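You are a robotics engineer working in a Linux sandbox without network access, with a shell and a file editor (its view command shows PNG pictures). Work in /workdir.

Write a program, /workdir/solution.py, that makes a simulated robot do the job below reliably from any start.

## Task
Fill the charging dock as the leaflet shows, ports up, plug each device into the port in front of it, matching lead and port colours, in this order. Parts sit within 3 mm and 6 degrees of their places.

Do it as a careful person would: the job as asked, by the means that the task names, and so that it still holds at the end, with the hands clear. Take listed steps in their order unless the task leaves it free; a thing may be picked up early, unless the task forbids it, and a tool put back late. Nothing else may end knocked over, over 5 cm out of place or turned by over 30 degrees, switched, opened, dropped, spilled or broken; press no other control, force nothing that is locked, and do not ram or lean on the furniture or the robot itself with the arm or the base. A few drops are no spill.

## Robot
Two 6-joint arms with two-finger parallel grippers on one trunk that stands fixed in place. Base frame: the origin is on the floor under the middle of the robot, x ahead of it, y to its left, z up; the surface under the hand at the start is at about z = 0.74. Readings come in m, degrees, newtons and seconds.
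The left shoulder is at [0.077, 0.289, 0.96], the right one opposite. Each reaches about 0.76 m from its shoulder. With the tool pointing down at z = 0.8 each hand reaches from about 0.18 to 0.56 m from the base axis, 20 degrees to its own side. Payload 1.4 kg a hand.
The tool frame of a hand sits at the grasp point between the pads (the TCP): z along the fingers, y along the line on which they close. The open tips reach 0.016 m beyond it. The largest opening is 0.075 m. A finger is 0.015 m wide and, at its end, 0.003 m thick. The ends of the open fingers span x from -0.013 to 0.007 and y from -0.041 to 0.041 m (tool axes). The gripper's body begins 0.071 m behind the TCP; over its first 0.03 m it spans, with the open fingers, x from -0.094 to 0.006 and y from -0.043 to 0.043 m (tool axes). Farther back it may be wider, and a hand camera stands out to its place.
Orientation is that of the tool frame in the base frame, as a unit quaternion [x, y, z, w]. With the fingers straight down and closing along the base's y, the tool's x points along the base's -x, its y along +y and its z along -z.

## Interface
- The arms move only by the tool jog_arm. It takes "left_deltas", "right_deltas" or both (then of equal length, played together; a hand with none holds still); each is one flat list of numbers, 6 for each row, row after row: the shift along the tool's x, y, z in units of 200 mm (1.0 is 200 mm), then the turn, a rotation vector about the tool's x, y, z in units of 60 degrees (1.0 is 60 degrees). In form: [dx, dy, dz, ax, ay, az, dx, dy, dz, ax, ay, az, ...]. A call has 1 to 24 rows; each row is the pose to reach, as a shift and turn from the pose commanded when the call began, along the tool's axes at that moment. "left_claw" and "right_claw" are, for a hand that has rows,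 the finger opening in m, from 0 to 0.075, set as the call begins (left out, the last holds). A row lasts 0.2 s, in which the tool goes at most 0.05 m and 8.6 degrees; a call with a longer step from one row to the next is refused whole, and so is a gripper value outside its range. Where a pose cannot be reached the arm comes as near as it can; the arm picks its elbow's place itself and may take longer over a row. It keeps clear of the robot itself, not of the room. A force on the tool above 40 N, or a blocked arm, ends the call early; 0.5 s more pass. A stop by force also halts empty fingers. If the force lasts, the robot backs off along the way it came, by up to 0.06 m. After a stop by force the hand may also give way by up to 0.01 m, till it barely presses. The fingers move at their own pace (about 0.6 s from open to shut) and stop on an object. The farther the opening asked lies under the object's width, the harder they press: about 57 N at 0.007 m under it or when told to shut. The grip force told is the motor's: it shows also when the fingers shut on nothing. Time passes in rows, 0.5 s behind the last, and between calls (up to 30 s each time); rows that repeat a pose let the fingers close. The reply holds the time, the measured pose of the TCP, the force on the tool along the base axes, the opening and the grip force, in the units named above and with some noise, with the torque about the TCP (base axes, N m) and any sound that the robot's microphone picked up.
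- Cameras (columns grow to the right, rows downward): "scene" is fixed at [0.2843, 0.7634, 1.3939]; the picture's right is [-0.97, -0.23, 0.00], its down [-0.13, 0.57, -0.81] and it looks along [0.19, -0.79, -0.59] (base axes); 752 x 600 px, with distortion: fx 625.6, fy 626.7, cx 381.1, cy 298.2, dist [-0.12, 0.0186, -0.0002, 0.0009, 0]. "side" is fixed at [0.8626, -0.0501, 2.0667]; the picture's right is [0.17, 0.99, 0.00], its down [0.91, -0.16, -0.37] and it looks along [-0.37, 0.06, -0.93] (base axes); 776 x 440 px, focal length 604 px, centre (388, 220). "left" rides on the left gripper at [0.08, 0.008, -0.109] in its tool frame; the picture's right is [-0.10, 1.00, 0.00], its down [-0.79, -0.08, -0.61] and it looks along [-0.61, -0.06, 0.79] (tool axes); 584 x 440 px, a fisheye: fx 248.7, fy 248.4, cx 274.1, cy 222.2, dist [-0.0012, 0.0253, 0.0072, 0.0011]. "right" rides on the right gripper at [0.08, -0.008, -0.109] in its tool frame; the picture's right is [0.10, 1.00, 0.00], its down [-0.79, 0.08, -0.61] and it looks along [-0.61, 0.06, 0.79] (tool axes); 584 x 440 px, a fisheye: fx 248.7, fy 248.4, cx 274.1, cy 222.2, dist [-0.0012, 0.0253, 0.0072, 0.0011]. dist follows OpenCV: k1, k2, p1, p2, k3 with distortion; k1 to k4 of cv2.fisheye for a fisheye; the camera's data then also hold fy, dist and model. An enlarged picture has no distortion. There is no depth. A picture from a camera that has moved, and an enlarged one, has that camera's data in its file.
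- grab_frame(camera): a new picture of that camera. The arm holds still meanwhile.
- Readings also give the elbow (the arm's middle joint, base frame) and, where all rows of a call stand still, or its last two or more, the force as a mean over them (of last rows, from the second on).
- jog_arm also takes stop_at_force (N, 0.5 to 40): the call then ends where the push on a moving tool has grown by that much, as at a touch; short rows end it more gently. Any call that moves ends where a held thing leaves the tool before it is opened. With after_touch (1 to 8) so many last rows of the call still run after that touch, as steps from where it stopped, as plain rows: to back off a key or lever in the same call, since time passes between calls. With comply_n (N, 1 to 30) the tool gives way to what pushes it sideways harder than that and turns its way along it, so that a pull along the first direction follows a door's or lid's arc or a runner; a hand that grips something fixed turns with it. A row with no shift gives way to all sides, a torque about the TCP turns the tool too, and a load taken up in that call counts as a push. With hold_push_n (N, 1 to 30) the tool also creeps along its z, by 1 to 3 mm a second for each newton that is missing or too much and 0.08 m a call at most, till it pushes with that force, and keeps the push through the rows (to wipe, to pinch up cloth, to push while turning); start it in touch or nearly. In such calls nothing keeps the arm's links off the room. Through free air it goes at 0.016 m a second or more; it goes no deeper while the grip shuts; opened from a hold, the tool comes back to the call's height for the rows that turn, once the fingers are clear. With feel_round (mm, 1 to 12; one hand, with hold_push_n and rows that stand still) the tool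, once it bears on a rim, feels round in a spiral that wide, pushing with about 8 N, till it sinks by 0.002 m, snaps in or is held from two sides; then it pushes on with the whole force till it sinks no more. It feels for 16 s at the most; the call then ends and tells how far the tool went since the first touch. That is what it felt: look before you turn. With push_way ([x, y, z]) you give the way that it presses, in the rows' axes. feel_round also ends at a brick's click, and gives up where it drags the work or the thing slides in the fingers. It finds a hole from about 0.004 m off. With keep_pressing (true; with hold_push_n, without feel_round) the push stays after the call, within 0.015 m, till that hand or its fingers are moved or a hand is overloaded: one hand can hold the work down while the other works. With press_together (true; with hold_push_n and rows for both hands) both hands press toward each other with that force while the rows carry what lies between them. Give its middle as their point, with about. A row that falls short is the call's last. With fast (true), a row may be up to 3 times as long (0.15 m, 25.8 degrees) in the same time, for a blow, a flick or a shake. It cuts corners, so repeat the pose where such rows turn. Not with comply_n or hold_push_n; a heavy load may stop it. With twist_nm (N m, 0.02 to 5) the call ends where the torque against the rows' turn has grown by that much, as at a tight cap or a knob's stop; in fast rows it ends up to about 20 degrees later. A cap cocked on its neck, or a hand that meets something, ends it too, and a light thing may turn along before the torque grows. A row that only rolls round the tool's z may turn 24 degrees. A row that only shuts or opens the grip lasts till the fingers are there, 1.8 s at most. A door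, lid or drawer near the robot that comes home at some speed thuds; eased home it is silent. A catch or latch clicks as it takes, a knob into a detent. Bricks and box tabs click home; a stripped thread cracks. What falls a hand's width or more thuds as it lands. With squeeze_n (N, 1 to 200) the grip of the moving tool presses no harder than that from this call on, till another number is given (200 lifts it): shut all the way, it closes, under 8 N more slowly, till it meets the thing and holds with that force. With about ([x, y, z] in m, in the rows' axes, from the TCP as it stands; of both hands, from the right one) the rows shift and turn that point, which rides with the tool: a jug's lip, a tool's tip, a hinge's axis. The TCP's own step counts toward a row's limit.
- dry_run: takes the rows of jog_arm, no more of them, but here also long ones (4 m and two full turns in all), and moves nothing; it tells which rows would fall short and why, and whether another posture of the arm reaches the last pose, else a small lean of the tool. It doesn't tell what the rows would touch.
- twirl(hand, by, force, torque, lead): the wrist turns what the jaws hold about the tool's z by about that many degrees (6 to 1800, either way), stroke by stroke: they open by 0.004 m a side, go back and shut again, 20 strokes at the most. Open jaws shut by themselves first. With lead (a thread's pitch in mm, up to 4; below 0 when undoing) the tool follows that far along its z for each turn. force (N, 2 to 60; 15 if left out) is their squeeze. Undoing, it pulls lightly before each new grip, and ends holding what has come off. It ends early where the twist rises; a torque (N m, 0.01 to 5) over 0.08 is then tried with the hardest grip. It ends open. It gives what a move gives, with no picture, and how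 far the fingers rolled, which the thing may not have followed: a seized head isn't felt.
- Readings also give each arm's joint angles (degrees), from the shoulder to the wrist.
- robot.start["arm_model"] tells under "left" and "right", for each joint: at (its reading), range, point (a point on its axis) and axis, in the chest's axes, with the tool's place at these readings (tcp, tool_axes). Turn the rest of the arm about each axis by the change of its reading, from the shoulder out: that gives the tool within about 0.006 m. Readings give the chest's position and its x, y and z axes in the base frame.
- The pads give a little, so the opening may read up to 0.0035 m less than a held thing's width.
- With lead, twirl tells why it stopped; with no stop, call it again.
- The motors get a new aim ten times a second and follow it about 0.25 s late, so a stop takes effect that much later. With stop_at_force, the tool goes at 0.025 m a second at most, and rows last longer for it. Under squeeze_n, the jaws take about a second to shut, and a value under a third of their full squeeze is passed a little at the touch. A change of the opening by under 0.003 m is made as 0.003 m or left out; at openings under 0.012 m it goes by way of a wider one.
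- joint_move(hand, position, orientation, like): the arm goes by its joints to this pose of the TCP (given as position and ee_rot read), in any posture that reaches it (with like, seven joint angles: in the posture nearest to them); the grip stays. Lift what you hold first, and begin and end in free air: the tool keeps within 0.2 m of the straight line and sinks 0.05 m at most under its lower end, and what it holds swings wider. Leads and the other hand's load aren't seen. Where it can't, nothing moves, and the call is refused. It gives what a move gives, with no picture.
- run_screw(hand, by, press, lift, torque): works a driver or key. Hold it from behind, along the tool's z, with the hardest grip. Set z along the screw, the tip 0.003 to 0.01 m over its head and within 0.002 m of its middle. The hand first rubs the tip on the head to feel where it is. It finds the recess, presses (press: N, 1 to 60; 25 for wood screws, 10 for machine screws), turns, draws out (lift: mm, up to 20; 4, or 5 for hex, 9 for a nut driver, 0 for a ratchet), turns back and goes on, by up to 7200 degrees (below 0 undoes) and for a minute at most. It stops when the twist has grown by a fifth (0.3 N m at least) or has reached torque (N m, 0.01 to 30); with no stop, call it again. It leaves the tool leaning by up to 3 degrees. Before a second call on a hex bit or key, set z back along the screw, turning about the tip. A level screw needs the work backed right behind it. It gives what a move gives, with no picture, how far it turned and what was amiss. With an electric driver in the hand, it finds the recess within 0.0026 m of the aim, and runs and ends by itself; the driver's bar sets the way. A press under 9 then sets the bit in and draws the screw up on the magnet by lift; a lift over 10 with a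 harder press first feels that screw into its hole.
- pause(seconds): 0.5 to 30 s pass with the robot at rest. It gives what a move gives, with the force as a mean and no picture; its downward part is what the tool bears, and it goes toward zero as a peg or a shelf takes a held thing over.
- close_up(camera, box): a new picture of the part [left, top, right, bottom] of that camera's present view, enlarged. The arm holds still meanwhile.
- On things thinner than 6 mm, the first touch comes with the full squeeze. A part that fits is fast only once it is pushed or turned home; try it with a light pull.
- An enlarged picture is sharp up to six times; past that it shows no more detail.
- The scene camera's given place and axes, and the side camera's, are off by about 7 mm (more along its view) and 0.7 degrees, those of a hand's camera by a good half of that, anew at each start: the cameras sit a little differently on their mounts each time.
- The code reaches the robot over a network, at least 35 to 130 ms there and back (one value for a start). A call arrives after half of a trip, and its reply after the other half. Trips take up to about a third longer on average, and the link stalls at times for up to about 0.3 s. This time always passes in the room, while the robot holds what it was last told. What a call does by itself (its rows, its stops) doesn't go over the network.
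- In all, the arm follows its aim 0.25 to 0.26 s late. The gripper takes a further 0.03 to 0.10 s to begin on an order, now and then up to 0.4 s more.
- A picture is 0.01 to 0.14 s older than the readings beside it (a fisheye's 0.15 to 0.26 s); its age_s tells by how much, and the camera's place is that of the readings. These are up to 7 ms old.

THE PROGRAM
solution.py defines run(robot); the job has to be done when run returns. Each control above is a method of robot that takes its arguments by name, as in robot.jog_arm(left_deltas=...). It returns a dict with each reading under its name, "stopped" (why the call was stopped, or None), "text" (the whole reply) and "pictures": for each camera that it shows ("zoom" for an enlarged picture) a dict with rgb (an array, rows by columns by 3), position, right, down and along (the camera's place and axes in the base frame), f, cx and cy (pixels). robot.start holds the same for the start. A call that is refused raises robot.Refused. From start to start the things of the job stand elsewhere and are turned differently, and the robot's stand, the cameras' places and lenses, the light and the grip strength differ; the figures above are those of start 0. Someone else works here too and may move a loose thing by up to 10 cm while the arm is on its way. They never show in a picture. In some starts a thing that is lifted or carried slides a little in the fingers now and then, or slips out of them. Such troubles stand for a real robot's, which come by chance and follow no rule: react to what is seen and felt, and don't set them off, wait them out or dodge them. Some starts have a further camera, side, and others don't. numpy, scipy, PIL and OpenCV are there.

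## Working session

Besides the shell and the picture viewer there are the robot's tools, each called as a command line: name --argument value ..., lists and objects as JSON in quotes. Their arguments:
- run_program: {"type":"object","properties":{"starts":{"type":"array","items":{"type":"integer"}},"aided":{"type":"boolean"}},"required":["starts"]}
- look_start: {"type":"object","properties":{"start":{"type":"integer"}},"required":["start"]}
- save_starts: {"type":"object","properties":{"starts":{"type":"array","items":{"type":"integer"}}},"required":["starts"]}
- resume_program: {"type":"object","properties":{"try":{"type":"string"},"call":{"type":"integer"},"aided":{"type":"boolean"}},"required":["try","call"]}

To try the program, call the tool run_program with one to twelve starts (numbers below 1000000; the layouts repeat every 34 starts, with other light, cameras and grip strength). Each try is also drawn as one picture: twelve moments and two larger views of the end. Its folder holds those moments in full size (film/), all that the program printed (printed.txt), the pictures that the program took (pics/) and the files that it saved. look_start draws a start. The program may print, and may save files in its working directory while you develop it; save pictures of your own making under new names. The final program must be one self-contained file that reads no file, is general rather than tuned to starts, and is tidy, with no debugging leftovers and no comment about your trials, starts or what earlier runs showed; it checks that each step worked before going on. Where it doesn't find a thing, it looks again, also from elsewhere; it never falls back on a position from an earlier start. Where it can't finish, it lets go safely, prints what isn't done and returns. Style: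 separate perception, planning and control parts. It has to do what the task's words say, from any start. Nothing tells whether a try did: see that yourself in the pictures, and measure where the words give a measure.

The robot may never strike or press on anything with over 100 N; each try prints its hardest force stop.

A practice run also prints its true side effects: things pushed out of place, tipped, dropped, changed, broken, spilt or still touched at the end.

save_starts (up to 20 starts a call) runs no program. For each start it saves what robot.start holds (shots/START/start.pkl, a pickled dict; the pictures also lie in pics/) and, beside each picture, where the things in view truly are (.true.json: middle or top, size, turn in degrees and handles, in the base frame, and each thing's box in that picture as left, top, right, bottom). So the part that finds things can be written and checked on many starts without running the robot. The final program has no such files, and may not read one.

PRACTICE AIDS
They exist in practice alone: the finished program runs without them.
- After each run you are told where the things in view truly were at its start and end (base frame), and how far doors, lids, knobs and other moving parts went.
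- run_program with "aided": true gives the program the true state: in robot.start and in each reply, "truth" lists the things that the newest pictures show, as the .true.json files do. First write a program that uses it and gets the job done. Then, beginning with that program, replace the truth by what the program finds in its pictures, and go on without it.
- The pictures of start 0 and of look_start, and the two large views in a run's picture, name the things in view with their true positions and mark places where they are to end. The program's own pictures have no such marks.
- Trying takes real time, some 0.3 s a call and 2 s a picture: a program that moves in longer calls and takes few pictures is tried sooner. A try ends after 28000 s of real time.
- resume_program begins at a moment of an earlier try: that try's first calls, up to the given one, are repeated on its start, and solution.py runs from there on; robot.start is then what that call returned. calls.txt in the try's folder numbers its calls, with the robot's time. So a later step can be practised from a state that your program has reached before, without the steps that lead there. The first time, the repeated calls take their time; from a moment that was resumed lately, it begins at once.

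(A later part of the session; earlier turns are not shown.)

```bash
cd /workdir && cat src/72_eyes.py
```

```text
# ======================================================================
# Control: looking
# ======================================================================

KINDRED = {"grey": "white", "wood": "yellow"}
DOCK_PATTERN = lattice((-0.06, 0.05), (-0.11, 0.11), [0])


class FixedCamera:
    """A camera of the room."""

    def __init__(self, robot, name, arms):
        self.robot, self.name, self.arms = robot, name, arms
        self.lens = View(robot.start["pictures"][name])
        self.error = np.eye(4)

    def posed(self, picture):
        view = View(picture, self.lens.table)
        view.frame = self.error @ view.told
        view.blockers = self.ready().blockers
        return view

    def ready(self):
        """The camera as it is now, for telling what it would see."""
        self.lens.frame = self.error @ self.lens.told
        self.lens.blockers = [solid for arm in self.arms for solid in arm.solids()]
        return self.lens

    def glance(self):
        return self.posed(self.robot.grab_frame(camera=self.name)["pictures"][self.name])

    def look(self, points, margin=6):
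        box = self.ready().box_around(points, margin)
        return self.posed(self.robot.close_up(camera=self.name, box=box)["pictures"]["zoom"])

    def register(self, dock):
        """Corrects the camera's pose by the dock."""
        view = self.look(apply(dock, DOCK_PATTERN), 25)
        model = DOCK_EDGES.placed(inverse(view.frame) @ dock)
        seen = search_dock(view)[1]
        start = view.frame if seen is None else seen @ inverse(dock) @ view.frame
        fit = fit_pose([view], lambda *_: model, view.frame, spreads([8, 8, 12], 1.0), (7 * MM, *FINE_REACHES), start)
        print("register", self.name, fit.support, gap(view.frame, fit.frame) * U)
        if fit.support > 0.35:
            self.error = view.frame @ inverse(fit.frame) @ self.error


class Eyes:
    """Brings cameras to bear on things, and keeps them calibrated."""

    def __init__(self, robot, arms, scene):
        self.arms, self.scene = arms, scene
        self.fixed = [FixedCamera(robot, name, arms) for name in ("scene", "side") if name in robot.start["pictures"]]

    def park(self, arm):
        rest = pose((0.24, arm.chain.side * 0.52, 0.99), hand_rotation(arm.chain.side * 30, 10))
        if apart(arm.tool, rest)[0] > 0.04:
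            if not self.scene.surveyed:
                arm.rise(self.scene.obstacles())
            arm.travel(rest, self.scene.obstacles())

    def call(self, arm):
        """Clears the table for one arm."""
        self.park(arm.partner)

    def dock_in(self, view):
        """The dock's fit in a view, without any guess."""
        score, frame = search_dock(view)
        if score < 0.9:
            return Fit(frame, np.zeros((6, 6)), 0.0, 0)
        return fit_pose([view], lambda *_: DOCK_EDGES, frame, spreads([15, 15, 1], [0.3, 0.3, 4]), (6 * MM, *FINE_REACHES[:3]))

    def find_dock(self):
        def views():
            yield from (camera.glance() for camera in self.fixed)
            for arm, y in itertools.product(self.arms[::-1], (-0.1, 0.1, -0.3)):
                yield from (arm.glance() for _ in self.tour(arm, np.array([0.48, y, TABLE_Z]), (0.3, 0.42), 50, 1))

        for view in views():
            fit = self.dock_in(view)
            if fit.support > 0.5:
                self.scene.set_dock(flat_pose(*fit.frame[:2, 3], TABLE_Z + DOCK_SIZE[2], yaw_of(fit.frame)))
                return
        raise Setback("the dock is nowhere to be seen")

    def tour(self, arm, target, distances, elevation, count, subject=()):
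        """Brings a hand's camera to look at a point, time after time, from sides that differ as much as they can."""
        obstacles = self.scene.obstacles()
        tools = arm.planner.viewpoints(target, distances, obstacles, arm.opening, elevation)
        eyes = (tools @ arm.calibration.mount)[:, :3, 3]
        clear = in_sight(target, eyes, [solid for solid in self.scene.solids(*subject) if solid.distance(target) > 0], -MM)
        if not clear.any():
            return
        self.call(arm)
        tools, sights = tools[clear], unit(eyes[clear] - target)
        angles = arm.chain.solve(tools)[0] * Planner.EFFORT
        effort = lambda: np.linalg.norm(angles - arm.chain.solve(arm.tool)[0] * Planner.EFFORT, axis=-1)
        traits = np.c_[sights, angles / 120]
        chosen = [np.argmin(effort() / 400 - sights[:, 2])]
        while len(chosen) < min(count, len(tools)):
            chosen.append(np.linalg.norm(traits[:, None] - traits[chosen], axis=-1).min(1).argmax())
        while chosen:
            tool = tools[chosen.pop(0)]
            if arm.planner.slack(tool) > 2:
                arm.travel(tool, obstacles)
                yield
            chosen.sort(key=effort().__getitem__)

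    def seat_camera(self, arm):
        """Measures how the camera sits on the hand, by the fingers."""
        for opening in (0.02, WIDE_OPEN):
            arm.set_fingers(opening)
            view = arm.look(apply(arm.tool, lattice([0.007], np.array([-1, 1]) * (opening / 2 + 0.012), (0.02, -0.035))))
            view.frame, view.blockers = np.eye(4), []
            fit = fit_pose([view], lambda *_: finger_edges(arm.opening), inverse(arm.calibration.mount),
                           spreads(5, 0.6), (8 * MM, 6 * MM, *FINE_REACHES))
            if fit.support > 0.6:
                carry = adjoint(inverse(fit.frame))
                arm.calibration.add_seat(inverse(fit.frame), carry.T @ fit.information @ carry)

    def sight_dock(self, arm):
        """Learns where the hand truly is from one picture of the dock."""
        dock = self.scene.dock
        view = arm.look(apply(dock, DOCK_PATTERN), 15)
        starts = (search_dock(view, rise * MM)[1] for rise in (0, 10, -10, 20, -20))
        for start in itertools.chain([dock], starts):
            fit = fit_pose([view], lambda *_: DOCK_EDGES, dock, spreads(30, 8), (6 * MM, *FINE_REACHES), start)
            if fit.support > 0.62:
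                print("sight", round(fit.support, 2), gap(dock, fit.frame) * U)
                arm.calibration.add_sighting(arm.reading, dock @ inverse(fit.frame) @ view.frame, dock, fit.information)
                return
        print("sight failed")

    def calibrate(self, arm):
        self.seat_camera(arm)
        target = self.scene.dock[:3, 3] + 0.02 * Z + 0.04 * arm.chain.side * Y
        for count in (8, 4, 4):
            for _ in self.tour(arm, target, (0.22, 0.34), 30, count):
                self.sight_dock(arm)
            if len(arm.calibration.sightings) >= 6:
                return
        raise Setback(f"the {arm.name} hand's camera does not make out the dock")

    def overview(self, arms):
        """Wide pictures from above of the table before some arms."""
        views = []
        for arm in sorted(arms, key=lambda arm: abs(arm.tool[1, 3])):
            arm.rise(self.scene.obstacles())
            for x, y in ((0.36, 0.0), (0.52, 0.1), (0.52, 0.35), (0.33, 0.35)):
                target = np.array([x, y * arm.chain.side, TABLE_Z + 0.04])
                views += [arm.glance() for _ in self.tour(arm, target, (0.28, 0.42), 48, 1, self.scene.parts)]
        self.park(arm)
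        views += [camera.glance() for camera in self.fixed]
        return views

    def evidence(self, views, part):
        others = [other for other in self.scene.parts if other is not part and other.frame is not None]
        tint = part.shape.body.tint
        alike = [other.solid for other in others if KINDRED.get(other.shape.body.tint, other.shape.body.tint) == KINDRED.get(tint, tint)]
        alike += [Solid.box(lead.port.frame @ pose(lead.port.depth * Z), RING_SIZE) for lead in self.scene.leads if lead.colour == tint]
        veils = ("grey", "black") if part is self.scene.rack else ()
        return [Evidence(view, tint, self.scene.solids(part), alike + self.scene.stand, veils) for view in views]

    def find_rack(self, views):
        """Finds the rack, and by what stands in it which way round it is."""
        scene = self.scene
        found = search(RACK, self.evidence(views, scene.rack), (*TABLE_AREA[0], TABLE_Z + 6 * MM),
                       (*TABLE_AREA[1], TABLE_Z + RACK.size[2]), STANDING)
        if not found or found[0][0] < 0.15:
            raise Setback("the rack is nowhere to be seen")
        contents = {part: part.place.seat for part in scene.within(scene.rack_slots)}
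        frames = found[0][1] @ HALF_TURNS
        scores = sum((agreement(part.shape, frames @ seat, self.evidence(views, part), 4 * MM)
                      for part, seat in contents.items() if part.shape is not DIVIDER), np.zeros(2))
        members = [(RACK, np.eye(4))] + [(part.shape, seat) for part, seat in contents.items()]

        def model(view, frame):
            solids = [shape.solid(frame @ seat) for shape, seat in members]
            return Edges.join([shape_edges(shape, view, frame @ seat, solids[:k] + solids[k + 1:] + scene.solids()).placed(seat)
                               for k, (shape, seat) in enumerate(members)])

        fit = fit_pose(views, model, frames[scores.argmax()], spreads([8, 8, 0.1], [0.01, 0.01, 3]), (9 * MM, 6 * MM, 4 * MM, 3 * MM))
        print("rack", round(found[0][0], 2), round(fit.support, 2), fit.frame[:3, 3] * 1000, yaw_of(fit.frame))
        scene.set_rack(fit.frame)

    def likely_poses(self, views, part):
        """Searches the whole table for a part, first as it would stand, then in any pose. Gives merits and poses."""
        evidence, shape, found = self.evidence(views, part), part.shape, []
        corners = (*TABLE_AREA[0], TABLE_Z + 3 * MM), (*TABLE_AREA[1], TABLE_Z + shape.size[2])
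        for stances in (STANDING, LYING)[shape is DIVIDER:]:
            for score, frame, _ in search(shape, evidence, *corners, stances, tumbling=stances is LYING):
                fit = fit_part(views, shape, frame, pose(apply(frame, shape.body.centre)), spreads([6, 6, 0.5], [0.3, 0.3, 8]),
                               self.scene.solids(part), WIDE_REACHES[1:4])
                found.append((score + fit.support * min(fit.count / 300, 1), fit.frame))
            found.sort(key=lambda entry: -entry[0])
            if found and found[0][0] > 0.9:
                break
        print("find", shape.name, [(round(f[0], 2), f[1][:3, 3] * 1000) for f in found[:3]])
        return found

    def find(self, views, part):
        for merit, frame in self.likely_poses(views, part)[:4]:
            part.frame = frame
            if (merit > 0.9 and part.standing) or self.confirm(part, 3):
                return
        part.frame = None
        raise Setback(f"the {part.shape.name} is nowhere to be seen")

    def survey(self):
        """Finds the rack and all dividers and devices that are not in the dock."""
        scene = self.scene
        views = self.overview(self.arms)
        loose = [part for part in scene.devices[::-1] + scene.dividers if not part.depth]
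        for part in [scene.rack, *loose, *scene.within(scene.rack_slots)]:
            part.frame = None
        self.find_rack(views)
        for part in loose:
            self.find(views, part)
        for view in views[::-1]:
            scene.note_bare(view)
        scene.surveyed = True

    def close_views(self, target, half_width, count):
        """Close pictures, from above and from several sides, of what lies around a point."""
        around, views = target + CUBE * (2 * half_width, 2 * half_width, 0.02), []
        arms = sorted(self.arms, key=lambda arm: arm.chain.side * (0.1 - target[1]))
        for (farthest, elevation), arm in itertools.product(((0.23, 52), (0.33, 36)), arms):
            if len(views) < 2:
                tour = self.tour(arm, target, half_width + np.array([0.13, farthest]), elevation, count - len(views), self.scene.plugs)
                views += [arm.look(around) for _ in tour]
        return views

    def plug_options(self, lead, spot):
        """Takes a close look at a spot. Gives merit, pose and plug for each way in which a lost plug may lie there."""
        views, solids = self.close_views(spot, 0.055, 2), self.scene.solids()
        for plug in lead.lost_plugs if views else ():
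            for merit, frame in plug_poses(plug.shape, views, self.evidence(views, plug), spot, solids):
                spine = apply(frame, np.c_[[0.1, 0.5, 1.0]] * plug.shape.size[2] * Z)
                if lead.place_at(plug, frame) or all(solid.distance(spine).min() > -MM for solid in solids):
                    for view in views: NOTES.append(("option", view.call, plug.shape.name, frame, merit))
                    yield merit, frame, plug

    def sweeps(self, lead):
        """Sets of pictures, each with the corners of the room that it is good for: at a lead's haunts, then everywhere."""
        for middle, half_width in lead.haunts:
            low, high = middle[:2] + np.c_[[-1.2, 1.2]] * half_width
            yield self.close_views(middle, half_width, 3), (*low, TABLE_Z + 4 * MM), (*high, middle[2] + 0.08)
        for arms in (self.arms[1:], self.arms):
            yield self.overview(arms), (*TABLE_AREA[0], TABLE_Z + 4 * MM), (*TABLE_AREA[1], TABLE_Z + 0.07)

    def find_plugs(self, lead):
        """Searches for a lead's loose plugs, farther and farther afield and less and less choosy."""
        lead.stir()
        options, least_merit = [], 1.15 if lead.colour == "white" else 1.3
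        for views, low, high in self.sweeps(lead):
            looked_at = []
            for view in views[::-1]:
                self.scene.note_bare(view)
            for spot in blobs(lead.narrow.shape, self.evidence(views, lead.lost_plugs[0]), low, high, 5):
                if lead.can_reach(spot) and all(np.linalg.norm(spot - other) > 0.03 for other in looked_at):
                    looked_at.append(spot)
                    print("  spot", lead.colour, spot * 1000)
                    options += self.plug_options(lead, spot)
                    if lead.adopt(options, least_merit):
                        return
            least_merit = max(least_merit - 0.08, 1.0)
            if lead.adopt(options, least_merit):
                return
        if lead.lost_plugs == lead.loose_plugs:
            raise Setback(f"the {lead.colour} lead is nowhere to be seen")

    def find_cord(self, lead):
        """Points at which a lead's cord lies free on the table behind its loose plugs, and its direction there."""
        behind = [plug.middle + 0.09 * unit(plug.frame[:3, 2] * (1, 1, 0)) for plug in lead.loose_plugs if plug.frame is not None]
        middle = np.r_[np.mean(behind, 0)[:2], TABLE_Z]
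        views = self.close_views(middle, 0.11, 3)
        if not views:
            raise Setback(f"the {lead.colour} lead is out of sight")
        points, yaws = cord_points(views, lead.colour, middle - 0.13, middle + 0.13, self.scene.solids())
        behind_plugs = lead.distance_to_tips(points) > 0.055
        return points[behind_plugs], yaws[behind_plugs]

    def anchored(self, view, place, others, shift_mm):
        """Sets a view right by a device's socket, or else by the edges around a place. Tells whether that worked."""
        if place.is_socket and anchor_at_socket(view, place.mouth, others, 3.0):
            return True
        return anchor(view, self.scene.landmarks(place, view), others, shift_mm)

    def post_watcher(self, hold, place):
        """Brings the free hand's camera to where it sees a held plug and its port from the side, each time from another."""
        arm, target, scene = hold.arm.partner, place.mouth[:3, 3], self.scene
        holder = [solid.placed(pose(target - hold.frame[:3, 3] + 4 * MM * Z)) for solid in hold.arm.solids()]
        tools = np.concatenate([arm.planner.viewpoints(target, distances, scene.obstacles() + holder + hold.arm.solids(), arm.opening, 24)
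                                for distances in ((0.23, 0.3), (0.28, 0.36))])
        eyes = (tools @ arm.calibration.mount)[:, :3, 3]
        points = target + lattice((-0.005, 0.005), [0], (0.002, 0.008))
        clear = np.all([in_sight(point, eyes, scene.solids() + holder) for point in points], 0)
        if clear.any():
            tools, eyes, sights = tools[clear], eyes[clear], unit(eyes[clear] - target)
            costs = np.abs(np.abs(sights @ hold.arm.tool[:3, 1]) - 0.85) + 0.5 * np.abs(sights[:, 2] - 0.52) + 0.5 / arm.planner.slack(tools)
            costs -= 0.4 * np.mean([in_sight(point, eyes, scene.solids() + scene.stalks()) for point in [*points, *(points + 0.012 * Z)]], 0)
            costs += sum(0.3 * np.exp(-np.sum((sights - tried) ** 2, 1) / 0.2 ** 2) for tried in hold.watched_from)
            hold.watched_from += (sights[costs.argmin()],)
            print("  WATCH", len(clear), clear.sum(), sights[costs.argmin()], costs.min().round(2))
            with contextlib.suppress(Setback):
                arm.travel(tools[costs.argmin()], scene.obstacles())

    def side_views(self, cameras, shape, frame, place):
        """Pictures from those of some cameras that see a part's lower end and what it is to go into."""
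        scene, skin = self.scene, shape.skin()
        points = apply(frame, skin)
        for camera in cameras:
            if camera.ready().sees(points[skin[:, 2] < (0.3 if shape.is_plug else 0.5) * shape.size[2]], scene.solids()).mean() > 0.5:
                view = camera.look(points, 20)
                if self.anchored(view, place, [*scene.solids(place.host), shape.solid(frame)], 2.0):
                    yield view

    def measure(self, arm, part, shift_mm=6.0):
        """Takes a close look at a part that isn't held, and updates its pose. Tells whether it was seen."""
        scene, shape, place = self.scene, part.shape, part.place
        others = scene.solids(part)
        view = arm.look(apply(part.frame, shape.skin()), 22 if part.depth else 12)
        pivot, prior = pose(part.middle), spreads([shift_mm, shift_mm, 2.5], [0.6, 0.6, shift_mm])
        slack = prior * 1.5 if place or part.standing else spreads(1.5 * shift_mm, 8)
        if part.is_loose_plug:
            pivot, prior, slack = plug_pivot(shape, part.frame), spreads([4, 4, 0.6], [8, 2, 6]), spreads([5, 5, 0.6], [20, 2, 10])
        elif part.depth and self.anchored(view, place, scene.solids(place.host), min(shift_mm, 4.0)):
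            arm.trust(view)
            pivot, prior = place.frame @ pose(place.depth / 2 * Z), spreads([0.6, 0.6, 2.0 if shape.is_plug else 0.4], [2.5, 1.0, 1.0])
            slack = spreads([1, 1, 3], [4, 5, 2])
        fit = best_fit([view], shape, part.frame, pivot, prior, slack, others, 0.62 if part.depth and not shape.is_plug else 0.86)
        share = colour_share([view], shape, fit.frame, others)
        print("  measure", shape.name, round(fit.support, 2), fit.count, round(share, 2), gap(part.frame, fit.frame) * U)
        NOTES.append(("fit", view.call, shape.name, fit.frame))
        if fit.support < (0.72 if share < 0.4 else 0.55) or fit.count < 25:
            return False
        part.frame = port_up(view, shape, fit.frame, others) if shape.has_port else fit.frame
        return True

    def visits(self, part):
        """Gives an arm each time that its camera has been brought to another good view of a part."""
        target = apply(part.frame, (0, 0, 0.8 * part.shape.size[2]))
        for arm in sorted(self.arms, key=lambda arm: np.linalg.norm(arm.tool[:3, 3] - target)):
            yield from (arm for _ in self.tour(arm, target, (0.17, 0.32), 35, 3, [part]))

    def confirm(self, part, looks=1):
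        """Measures a part from wherever it can be seen well. Tells whether it is there."""
        sightings = (arm for arm in self.visits(part) if self.measure(arm, part))
        return len(list(itertools.islice(sightings, looks))) > 0

    def insist(self, part):
        """It is a setback if a part is not to be seen from anywhere at the place where it should be."""
        if not self.confirm(part):
            part.forget()
            raise Setback(f"the {part.shape.name} is not where it was")

    def sees_home(self, arm, part):
        """Whether a close look shows a part just where it was put in."""
        shape, place, others = part.shape, part.place, self.scene.solids(part)
        view = arm.look(apply(place.frame, shape.skin()), 30)
        anchor(view, self.scene.landmarks(place, view), self.scene.solids(place.host), 4.0)
        fit = fit_part([view], shape, place.frame, place.mouth, spreads([0.8, 0.8, 1.5], 1.5), others)
        least_support, leeway = (0.62, 3.2 * MM) if shape.is_plug else (0.3, 7 * MM)
        print("  seated", shape.name, round(fit.support, 2), round(colour_share([view], shape, fit.frame, others), 2), gap(place.frame, fit.frame) * U)
        NOTES.append(("fit", view.call, shape.name, fit.frame))
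        return fit.support > least_support and apart(place.frame, fit.frame)[0] < leeway and colour_share([view], shape, fit.frame, others) > 0.5

    def is_home(self, part):
        return any(self.sees_home(arm, part) for arm in self.visits(part))

    def inspect(self):
        """Looks at every seated plug if one was heard to pop out, and forgets where that one was."""
        if any("pop" in arm.heard for arm in self.arms):
            for arm in self.arms:
                arm.heard.discard("pop")
            for plug in self.scene.plugs:
                if plug.snapped and not self.is_home(plug):
                    print("GONE", plug.shape.name)
                    plug.forget()

    def examine(self, hold):
        """Finds how a plug has settled in the fingers: it may have rolled, be pinched across its corners or sit end for end."""
        arm, shape = hold.arm, hold.part.shape
        view, options = arm.look(apply(hold.frame, shape.skin()), 40), []
        for flipped, grip in itertools.product((False, True), hold.grip.rolls(shape, arm.opening)):
            guess = arm.tool @ inverse((grip.flipped(shape) if flipped else grip).tool)
            pivot = pose(apply(guess, shape.body.centre), view.frame[:3, :3])
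            fit = best_fit([view], shape, guess, pivot, spreads(0.5, 0.8), spreads([0.5, 4, 0.5], 3), [], 0.6, tries=3)
            options.append((fit.support - 0.15 * flipped, fit.frame, grip.width))
        support, frame, width = max(options, key=lambda option: option[0])
        print("  examine", round(arm.opening * 1000, 1), np.array([option[0] for option in options]), gap(hold.frame, frame) * U)
        NOTES.append(("fit", view.call, shape.name, frame))
        if support < 0.5:
            _, frame, width = options[0]
        hold.grip = replace(hold.grip, width=width)
        hold.seen_at(frame)

    def spot(self, hold, guess):
        """Where the free hand's camera sees a plug that the other hand holds out."""
        shape = hold.part.shape
        view = hold.arm.partner.look(apply(guess, shape.skin()), 22)
        pivot = pose(apply(guess, shape.body.centre), view.frame[:3, :3])
        rig = [solid.placed(hold.grip.tool) for solid in gripper_solids(hold.grip.width)]
        view.blockers = hold.arm.partner.solids()[-len(rig):]
        fit = best_fit([view], replace(shape, cover=rig), guess, pivot, spreads([3, 3, 0.6], 1.5), spreads([4, 4, 0.6], 5), [], 0.7)
        print("  offered", round(fit.support, 2), fit.count, gap(pivot, fit.frame @ inverse(guess) @ pivot) * U)
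        NOTES.append(("fit", view.call, shape.name, fit.frame))
        if fit.support < 0.4 or fit.count < 15:
            raise Setback(f"the {shape.name} is not in the hand as it should be")
        return fit.frame

    def gauge(self, hold, place):
        """Measures how a part sits in the hand and, near a deep place, where the hand is. Tells whether the place was seen."""
        scene, arm, shape = self.scene, hold.arm, hold.part.shape
        others = scene.solids()
        views = [arm.look(apply(hold.frame, shape.skin()), 40 if place.is_socket else 22)]
        anchored = place.depth and self.anchored(views[0], place, [*scene.solids(place.host), shape.solid(hold.frame)], 3.0)
        if anchored:
            arm.trust(views[0])
        if place.depth and not shape.is_plug:
            views += self.side_views(self.fixed, shape, hold.frame, place)
        prior = spreads([1.5, 0.4, 1.5], [0.8, 2, 0.8]) if len(views) > 1 else spreads([0.5, 0.4, 0.5], [0.8, 0.6, 0.8])
        fit = best_fit(views, shape, hold.frame, arm.tool @ pose(PAD), prior, spreads([4, 0.5, 4], [1, 9, 1]), others,
                       0.8 if len(views) > 1 else 0.6)
        share = colour_share(views[:1], shape, fit.frame, others)
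        print("  gauge", shape.name, len(views), round(fit.support, 2), fit.count, round(share, 2), gap(hold.frame, fit.frame) * U)
        for view in views: NOTES.append(("fit", view.call, shape.name, fit.frame))
        if fit.support < (0.6 if share < 0.35 and not shape.is_plug else 0.45):
            raise Setback(f"the {shape.name} is not in the hand as it should be")
        hold.seen_at(fit.frame)
        if shape.is_plug:
            self.gauge_from_side(hold, place, views[0].eye)
        return anchored

    def gauge_from_side(self, hold, place, eye):
        """Measures what the hand's own camera tells badly: how far off a held plug's tip is, and its lean."""
        shape, tip = hold.part.shape, hold.frame[:3, 3]
        sight = unit(tip - eye)
        across = unit(np.cross(hold.arm.tool[:3, 1], sight))
        pivot = pose(tip, np.c_[across, np.cross(sight, across), sight])
        for view in self.side_views([hold.arm.partner, *self.fixed], shape, hold.frame, place):
            fit = best_fit([view], shape, hold.frame, pivot, spreads([0.6, 0.3, 2.5], [0.3, 2.5, 0.3]),
                           spreads([0.6, 0.3, 4], [0.3, 7, 0.3]), self.scene.solids() + self.scene.stalks(), 0.7)
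            print("  side", round(fit.support, 2), fit.count, gap(hold.frame, fit.frame) * U)
            NOTES.append(("fit", view.call, shape.name, fit.frame))
            if fit.support > 0.5:
                hold.seen_at(fit.frame)
                return
```

```bash
cd /workdir && cat src/56_grip.py src/58_places.py
```

```text
# ======================================================================
# Planning: grips and the way of a part to its goal
# ======================================================================

PAD = np.array([0, 0, 8 * MM])
FINGERTIP = np.array([(-5, 0, 15.5), (6, 0, 15.5)]) * MM
HALF_TURNS = pose(rotation=turn(Z, np.array([0.0, 180.0])))
STAND_OFF = 35 * MM
GRIP_PLAYS, TAKING_PLAY, RELEASE_PLAY = (16 * MM, 7 * MM), 12 * MM, 7 * MM
PINCH_OPENING, PINCH_WIDTH = 13 * MM, 1.2 * MM


@dataclass
class Grip:
    """The tool's pose in a part's frame, and the part's width between the pads."""
    tool: np.ndarray
    width: float
    fee: float = 0.0

    def opening(self, play):
        return min(self.width + play, WIDE_OPEN)

    def rolls(self, shape, opening):
        """The grips that this one may have become on a plug, going by the opening: on its edges, its faces or two corners."""
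        grips = []
        for across in (0, 90, 61, 119):
            tool = pose(rotation=turn(Z, wrap(across - heading(self.tool[:3, 1]), 180))) @ self.tool
            grips.append(Grip(tool, np.abs(turn(Z, across) @ X) @ shape.size))
        misfits = [abs(grip.width - 0.8 * MM - opening) for grip in grips]
        return [grip for grip, misfit in zip(grips, misfits) if misfit < min(misfits) + 0.1 * MM]

    def flipped(self, shape):
        """The same grip on a plug that is the other way round."""
        half_turn = pose(shape.body.centre, spin(np.pi * self.tool[:3, 1])) @ pose(-shape.body.centre)
        return Grip(half_turn @ self.tool, self.width)

    def closed_at(self, tool):
        """The grip that results when the fingers close at another pose, and square the part up between them."""
        closing = self.tool[:3, 1]
        pad = apply(tool, PAD)
        rotation = spin(np.cross(tool[:3, 1], closing)) @ tool[:3, :3]
        return replace(self, tool=pose(pad - closing * (pad @ closing) - rotation @ PAD, rotation))


def grip_heights(shape, tilt):
    """Where along a part the pads may sit. On a plug, they can leave one end free for the other hand."""
    if not shape.is_plug:
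        return [shape.size[2] - 14 * MM if abs(tilt) < 60 else shape.body.centre[2]]
    if abs(tilt) < 60:
        return shape.size[2] - np.array([11.5, 6, 3]) * MM
    if abs(tilt) > 140:
        return [shape.tip]
    return np.array([shape.tip, shape.size[2] - 2 * MM]) - 2 * MM * np.sign(tilt)


def grips_of(shape, standing):
    """Grips on a part's upper end and, if it doesn't stand, steep ones across it."""
    tilts = (10, 25, 40, 53) if shape.is_plug else (-45, -25, -12, 0, 10, 20, 30, 40, 53)
    tilts += () if standing else (-135, -112, -90, -68, 70, 90, 110, 127) + (-155, 155) * shape.is_plug
    grips = []
    for yaw, tilt in itertools.product((0, 90, 180, 270), tilts):
        rotation, forward, edgewise = hand_rotation(yaw, tilt), turn(Z, yaw) @ X * np.sign(tilt), yaw % 180 == 90
        for rank, height in enumerate(grip_heights(shape, tilt)):
            point = height * Z - rotation @ PAD
            if 42 < abs(tilt) < 140:
                beyond = np.max((point + FINGERTIP @ rotation.T) @ forward) - np.abs(forward) @ shape.size / 2 + 1.2 * MM
                point = point - max(beyond, 0) * forward
            fee = 1.5 * edgewise + 0.5 * (tilt < 0) + (abs(tilt - 15) / 50 + rank ** 2 / 2 if abs(tilt) < 60 else abs(abs(tilt) - 90) / 80)
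            grips.append(Grip(pose(point, rotation), shape.size[1 - edgewise], fee))
    return grips


def way_out(frames, tools):
    """The direction in which open fingers leave a part: backward if it stands, upward if it lies."""
    closing = tools[..., :3, 1]
    return np.where(np.abs(frames[..., 2, 2:3]) > 0.8, -tools[..., :3, 2], unit(Z - closing * closing[..., 2:]))


class Itinerary:
    """The cheapest chain of grips, and of up to `relays` stopovers, by which the arms bring a part to a goal."""

    MOVE_FEE = 4.0

    def __init__(self, part, goals, stopovers, relays, planners, obstacles):
        self.part, self.planners, self.obstacles = part, planners, obstacles
        self.places = goals + stopovers
        self.ways = list(itertools.product(range(len(planners)), grips_of(part.shape, part.standing)))
        self.fees = np.array([place.fee for place in self.places])
        self.to_go = np.where(np.arange(len(self.places)) < len(goals), self.fees, np.inf)
        self.known_efforts = np.full((len(self.ways), len(self.places)), np.nan)
        for _ in range(relays):
            for way, onward in enumerate([self.onward(way) for way in range(len(self.ways))]):
                better = self.fees + onward < self.to_go
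                self.to_go[better] = np.minimum(self.to_go[better], self.fees[better] + self.efforts(way, better) + onward)

    def efforts(self, way, chosen):
        """The efforts of one hand and grip at some of the places."""
        missing = np.flatnonzero(chosen & np.isnan(self.known_efforts[way]))
        if len(missing):
            self.known_efforts[way, missing] = self.efforts_at([self.places[k] for k in missing], *self.ways[way], RELEASE_PLAY).min(1)
        return self.known_efforts[way, chosen]

    def onward(self, way):
        """What is left to pay once the part is held by one hand and grip."""
        useful = np.isfinite(self.to_go)
        return self.MOVE_FEE + np.min(self.efforts(way, useful) + self.to_go[useful], initial=np.inf)

    def efforts_at(self, places, hand, grip, play):
        """How awkward a grip is at each place, either way round; infinite where it can't be done."""
        planner = self.planners[hand]
        frames = np.array([place.frame for place in places])[:, None] @ HALF_TURNS
        rises = np.array([place.depth + 25 * MM for place in places])[:, None, None] * Z
        tools = frames @ grip.tool
        poses = np.array([tools, shifted(tools, rises), shifted(tools, STAND_OFF * way_out(frames, tools))])
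        tilts = np.degrees(np.arccos(np.clip(-tools[..., 2, 2], -1, 1)))
        slack, hopeful = np.zeros(tilts.shape), (tilts < [[place.most_tilt] for place in places]) & (planner.chain.slack(tools) > -15)
        if hopeful.any():
            slack[hopeful] = planner.slack(poses[:, hopeful]).min(0)
        efforts, reached = np.full(slack.shape, np.inf), slack > 3
        if reached.any():
            room = planner.clearance(poses[:, reached].reshape(-1, 4, 4), self.obstacles, (grip.width, grip.opening(play)))
            room = np.maximum(room.reshape(3, -1).min(0), 0) / MM
            eyes = (tools[reached] @ planner.calibration.mount)[:, :3, 3]
            hidden = ~in_sight(eyes, (frames[..., :3, 3] + rises - 22 * MM * Z)[reached], self.obstacles, 0.0)
            fees = grip.fee + hidden + np.maximum(tilts[reached] - 55, 0) / 9 + planner.reluctance(tools[reached])
            efforts[reached] = np.where(room > 0.3, fees + 8 / slack[reached] + 2 / (1 + room), np.inf)
        return efforts

    def best_grip(self):
        """The cost of the whole way from where the part is, and the hand, grip and play to begin it with."""
        here, best = [Place(self.part.grip_frame, self.part.depth)], (np.inf, None, None, None)
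        for (way, (hand, grip)), play in itertools.product(enumerate(self.ways), GRIP_PLAYS):
            costs = self.efforts_at(here, hand, grip, play)[0] + 12 * MM / play
            if costs.min() + self.MOVE_FEE < best[0] and costs.min() + self.onward(way) < best[0]:
                best = costs.min() + self.onward(way), hand, Grip(HALF_TURNS[costs.argmin()] @ grip.tool, grip.width), play
        return best

    def best_place(self, hand, grip):
        """The cost of the rest of the way with the part held in some grip, the next place, and its pose there."""
        touching = [place if place.depth else Place(shifted(place.frame, 4 * MM * Z)) for place in self.places]
        costs = self.efforts_at(touching, hand, grip, RELEASE_PLAY) + np.minimum(self.to_go, 100 + self.fees)[:, None]
        index, half_turn = np.unravel_index(costs.argmin(), costs.shape)
        return costs.min(), self.places[index], self.places[index].frame @ HALF_TURNS[half_turn]


DIRECTIONS = turn(Z, 137.5 * np.arange(800)) @ turn(X, np.degrees(np.arccos(np.linspace(-1, 1, 800)))) @ Z


def extents(grip, play):
    """Where, along each direction, the pieces of a gripping hand begin and where they end."""
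    sections = [np.vstack(finger_section(z, grip.opening(play))) for z in FINGER_Z]
    bulky = [np.vstack(sections[:3]), PALM.corners] + [solid.corners for solid in WRIST_SOLIDS]
    pieces = [np.vstack(sections[2:])] + [1.15 * corners - 0.15 * corners.mean(0) for corners in bulky]
    heights = [apply(grip.tool, corners) @ DIRECTIONS.T for corners in pieces]
    return np.array([(piece.min(0), piece.max(0)) for piece in heights], np.float32).swapaxes(0, 1)


def room_between(beginnings, giving):
    """How far a taking hand, given by where its pieces begin, stays from the hand that lets go."""
    return np.min([(beginnings - end).max(-1).min(-1) for end in extents(giving, RELEASE_PLAY)[1]], 0)


class Passing(Itinerary):
    """The cheapest chain of grips by which a plug goes from hand to hand, up to `relays` times, and on to a goal."""

    def __init__(self, part, goals, meetings, relays, planners, obstacles):
        super().__init__(part, goals, [], 0, planners, obstacles)
        self.meetings, self.tolls = np.array([place.frame for place in meetings]), np.array([place.fee for place in meetings])
        self.hands = np.array([hand for hand, _ in self.ways])
        self.beginnings = np.array([extents(grip, TAKING_PLAY)[0] for _, grip in self.ways])
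        self.strains, self.flanks = np.swapaxes([self.at_meetings(*way) for way in self.ways], 0, 1)
        self.rests = self.directs = np.array([Itinerary.onward(self, way) for way in range(len(self.ways))])
        passes = (self.passes(*way, *meeting) for way, *meeting in zip(self.ways, self.strains, self.flanks))
        fewest = np.array([np.sort(np.partition(costs, 2)[:, :3]) for costs in passes])
        for _ in range(relays):
            self.rests = np.minimum(self.rests, np.min(np.minimum(fewest[..., 2], fewest[..., 0] + 5) + self.rests, 1))

    def onward(self, way):
        return self.rests[way]

    def at_meetings(self, hand, grip, least_slack=8):
        """How awkward a hand and grip are at each meeting, and how far the wrist keeps to its own side there."""
        planner, tools = self.planners[hand], self.meetings @ grip.tool
        flanks = planner.chain.side * ((tools @ planner.chain.crossing)[:, 1] - tools[:, 1, 3])
        strains = np.full(len(tools), np.inf)
        hopeful = (flanks > 0) & (tools[:, 2, 2] < 0.3) & (planner.chain.slack(tools) > 0)
        if hopeful.any():
            tools = tools[hopeful]
            slack = np.minimum(planner.slack(tools), planner.slack(tools @ pose(-STAND_OFF * Z)) + 2)
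            usable = (slack > least_slack) & (planner.clearance(tools, self.obstacles, grip.width) > Planner.MARGIN)
            strains[hopeful] = np.where(usable, 15 / slack + 4 * np.maximum(tools[:, 2, 2], 0) + planner.reluctance(tools) / 3, np.inf)
        return strains, flanks

    def passes(self, hand, grip, strains, flanks, least_room=2):
        """The cost of passing the plug from a hand and grip to each way, at each meeting."""
        others, fees = self.hands != hand, np.full(len(self.ways), np.inf)
        room = room_between(self.beginnings[others], grip) / MM
        fees[others] = np.where(room > least_room, self.MOVE_FEE + 8 / np.maximum(room, 1), np.inf)
        return fees[:, None] + strains + self.tolls + np.where(flanks + self.flanks > 0.17, self.strains, np.inf)

    def deepened(self, way, giving):
        """A way's grip, farther onto the plug as long as there is room and no other hand has to take over from it."""
        grip = self.ways[way][1]
        for deeper in (replace(grip, tool=grip.tool @ pose(advance * MM * Z)) for advance in (3, 2, 1)):
            if self.rests[way] == self.directs[way] and room_between(extents(deeper, TAKING_PLAY)[0], giving) > 3 * MM:
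                return deeper
        return grip

    def best_place(self, hand, grip):
        """As a grip never turns out quite as planned, this puts up with less room than the plan did."""
        costs = self.passes(hand, grip, *self.at_meetings(hand, grip, 4), -0.5) + self.rests[:, None] - self.MOVE_FEE
        direct = super().best_place(hand, grip)
        for way, meeting in zip(*np.unravel_index(np.argsort(costs, None)[:min(np.sum(costs < direct[0]), 200)], costs.shape)):
            frame, taking = self.meetings[meeting], self.ways[way][1]
            arms = (self.planners[hand], frame @ grip.tool), (self.planners[1 - hand], frame @ taking.tool)
            if all(planner.clearance(tool[None], other.solids(other_tool, 0.0)[:5], 0.0)[0] > Planner.MARGIN
                   for (planner, tool), (other, other_tool) in (arms, arms[::-1])):
                return costs[way, meeting], Place(frame, taking=self.deepened(way, grip)), frame
        return direct


def table_places(part, stances, spots, yaws):
    """Places where a part rests on the table."""
    return [Place(frame, fee=1.0) for stance in stances for spot in spots for frame in resting(part.shape, stance, spot, yaws)]


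def spots_near(scene, part, point, count):
    """The free spots, handy for the arms, that are nearest to a point and have room for a part."""
    spots = scene.free_spots(part, part.shape.size[0 if part.standing else 2] / 2 + 14 * MM)
    spots = spots[(spots[:, 0] > 0.24) & (spots[:, 0] < 0.56) & (np.abs(spots[:, 1]) < 0.46)]
    return spots[np.argsort(np.linalg.norm(spots[:, :2] - point, axis=1))[:2 * count:2]]


def meetings(lead, count):
    """Places in the air, near a lead's port, at which a plug can change hands: best with its tail toward the rest of the lead."""
    port = lead.port.frame[:3, 3]
    spot = port + 0.15 * unit(((0.3, 0, 0) - port) * (1, 1, 0))
    spot = np.array([max(spot[0], 0.32), spot[1], 0.93])
    homeward = unit((lead.waiting_spot if len(lead.loose_plugs) > 1 else port) - spot)
    rotations = Rotation.random(count, random_state=0).as_matrix()
    return [Place(frame, fee=1.5 * max(-frame[:3, 2] @ homeward, 0) ** 2) for frame in pose(spot, rotations[rotations[:, 2, 2] > -0.3])]


def stopovers(scene, part, goals):
    """Places where a part can wait for another grip."""
    shape, places = part.shape, []
    if shape is DIVIDER:
        places = scene.empty(scene.slots + scene.rack_slots[1:])
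    elif shape is DEVICES[0]:
        places = scene.empty(scene.rack_slots[:1])
    elif shape.has_port:
        places = table_places(part, STANDING, spots_near(scene, part, (0.34, 0), 45), np.arange(0, 180, 45.0))
    if not part.standing:
        places += table_places(part, LYING, spots_near(scene, part, (0.34, 0), 40)[::4], np.arange(0, 360, 30.0))
    return [place for place in places if place not in goals]


def itinerary(scene, part, goals, relays, planners, obstacles):
    """A part's way to some goals, with up to `relays` changes of grip: a plug changes hands, anything else is set down."""
    if relays and part.shape.is_plug:
        return Passing(part, goals, meetings(scene.lead_of(part), 1500 if relays < 3 else 6000), relays, planners, obstacles)
    return Itinerary(part, goals, stopovers(scene, part, goals) if relays else [], relays, planners, obstacles)


def aside_places(scene, part, points):
    """Places on the table where a device stands well away from some points."""
    spots = spots_near(scene, part, (0.34, 0.3), 200)
    away = np.linalg.norm(spots[:, None, :2] - np.array(points)[:, :2], axis=-1).min(1)
    return table_places(part, STANDING, spots[away > min(0.24, away.max() - 0.04)][:30], np.arange(0, 180, 45.0))


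def ways_to_lay(scene, lead, planner, load, tilt, splay):
    """Free ways to lay a hanging lead down toward its port, so that its plugs trail out to the waiting spot.

    The hand keeps its `tilt` if it can, and the angle `splay` that it had to the plugs when the lead still lay.
    """
    paid_out, solids = np.arange(-0.035, load.hanging + 0.02, 8 * MM)[:, None], scene.solids(*lead.loose_plugs)
    options = np.array(list(itertools.product((0, 0.03, 0.06, 0.09), range(-75, 76, 25), (0, -20, 20, -40), (0, 1), (0.02, 0.05))))
    for inset, skew, lean, mirrored, low in options[np.argsort(np.abs(options) @ (60, 0.04, 0.05, 0.3, 20))]:
        rotation = hand_rotation(heading(lead.outward) + (splay if mirrored else -splay) + skew, tilt + lean)
        course = np.maximum(load.hanging - paid_out, low) * Z + (0.03 - inset - np.maximum(paid_out, 0)) * lead.outward
        tools = pose(lead.waiting_spot + course - rotation @ FINGERTIP.mean(0), rotation)
        if (planner.slack(tools[::-3]).min() > 3 and planner.slack(tools[0]) > 3
                and planner.clearance(tools[:1], solids, PINCH_OPENING, load)[0] > 5 * MM
                and planner.clearance(tools[::-3], solids, PINCH_OPENING).min() > 8 * MM):
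            yield tools


def touching(spots, rotations):
    """Tool poses in which the lowest corner of the shut fingertips touches the table at some spots."""
    corners = np.vstack([FINGERTIP + 3 * MM * Y, FINGERTIP - 3 * MM * Y]) @ rotations.swapaxes(1, 2)
    weights = corners[..., 2:] < corners[..., 2:].min(1, keepdims=True) + 0.1 * MM
    return pose(spots * (1, 1, 0) + TABLE_Z * Z - np.sum(weights * corners, 1) / weights.sum(1), rotations)


def tugs(scene, lead, planner, points, yaws):
    """Ways to take a lead by its cord and lay it down anew, the best first: pinch, lift, load and laying."""
    nearest, tether = lead.distance_to_tips(points), lead.tether()
    index, half_turn, tilt = lattice(range(len(points)), (0, 180), (-15, 0, 15, 30, 40, 45, 49)).astype(int).T
    tools = touching(points[index], hand_rotation(yaws[index] + half_turn, tilt))
    hanging = LEAD_LENGTH - nearest[index] - 0.015 if tether is None else nearest[index] + 0.01
    outward = (points[index] - planner.chain.root) * (1, 1, 0)
    handy = unit(outward) * np.clip(np.linalg.norm(outward, axis=1, keepdims=True), 0.24, 0.57)
    lifted = shifted(tools, handy - outward + (hanging[:, None] + 0.035) * Z)
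    slack = np.minimum(planner.slack(tools), planner.slack(lifted))
    room = planner.clearance(shifted(tools, 6 * MM * Z), scene.solids(), PINCH_OPENING)
    splays = heading(lead.tips.mean(0) - points[index]) - yaws[index] - half_turn
    costs = (hanging + 0.02 * np.abs(np.cos(np.radians(splays))) if tether is None else np.abs(hanging - 0.08)) / 0.02
    costs = np.where((slack > 3) & (room > 4 * MM), costs + np.abs(tilt) / 40 + 8 / np.maximum(slack, 1), np.inf)
    for k in np.argsort(costs)[:min(np.isfinite(costs).sum(), 12)]:
        load = replace(NO_LOAD, hanging=hanging[k], tether=tether, leash=LEAD_LENGTH - 0.05 - hanging[k])
        yield from ((tools[k], lifted[k], load, laying) for laying in ways_to_lay(scene, lead, planner, load, tilt[k], splays[k]))


def rakes(scene, lead, planner, points, yaws):
    """Strokes of the shut fingers that draw a far cord closer, the best first."""
    index, roll, tilt = lattice(range(len(points)), (0, -45, 45, -80, 80), (30, 40, 48, 55, 60)).astype(int).T
    outward = unit((points[index] - planner.chain.root) * (1, 1, 0))
    bearings = heading(outward)
    tools = touching(points[index] + 0.013 * outward, hand_rotation(bearings, tilt) @ turn(Z, roll))
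    usable = (np.abs(wrap(yaws[index] - bearings, 180)) > 45) & (planner.slack(tools) > 3) & (points[index, 0] > 0.55)
    for k in np.argsort(tilt / 20 + np.abs(roll) / 90 - lead.distance_to_tips(points)[index] / 0.025):
        stroke = shifted(tools[k], -np.arange(0, 0.085, 0.005)[:, None] * outward[k])
        if usable[k] and planner.clearance(shifted(stroke, 6 * MM * Z), scene.solids(*scene.plugs), 0.0).min() > 4 * MM:
            yield stroke
```

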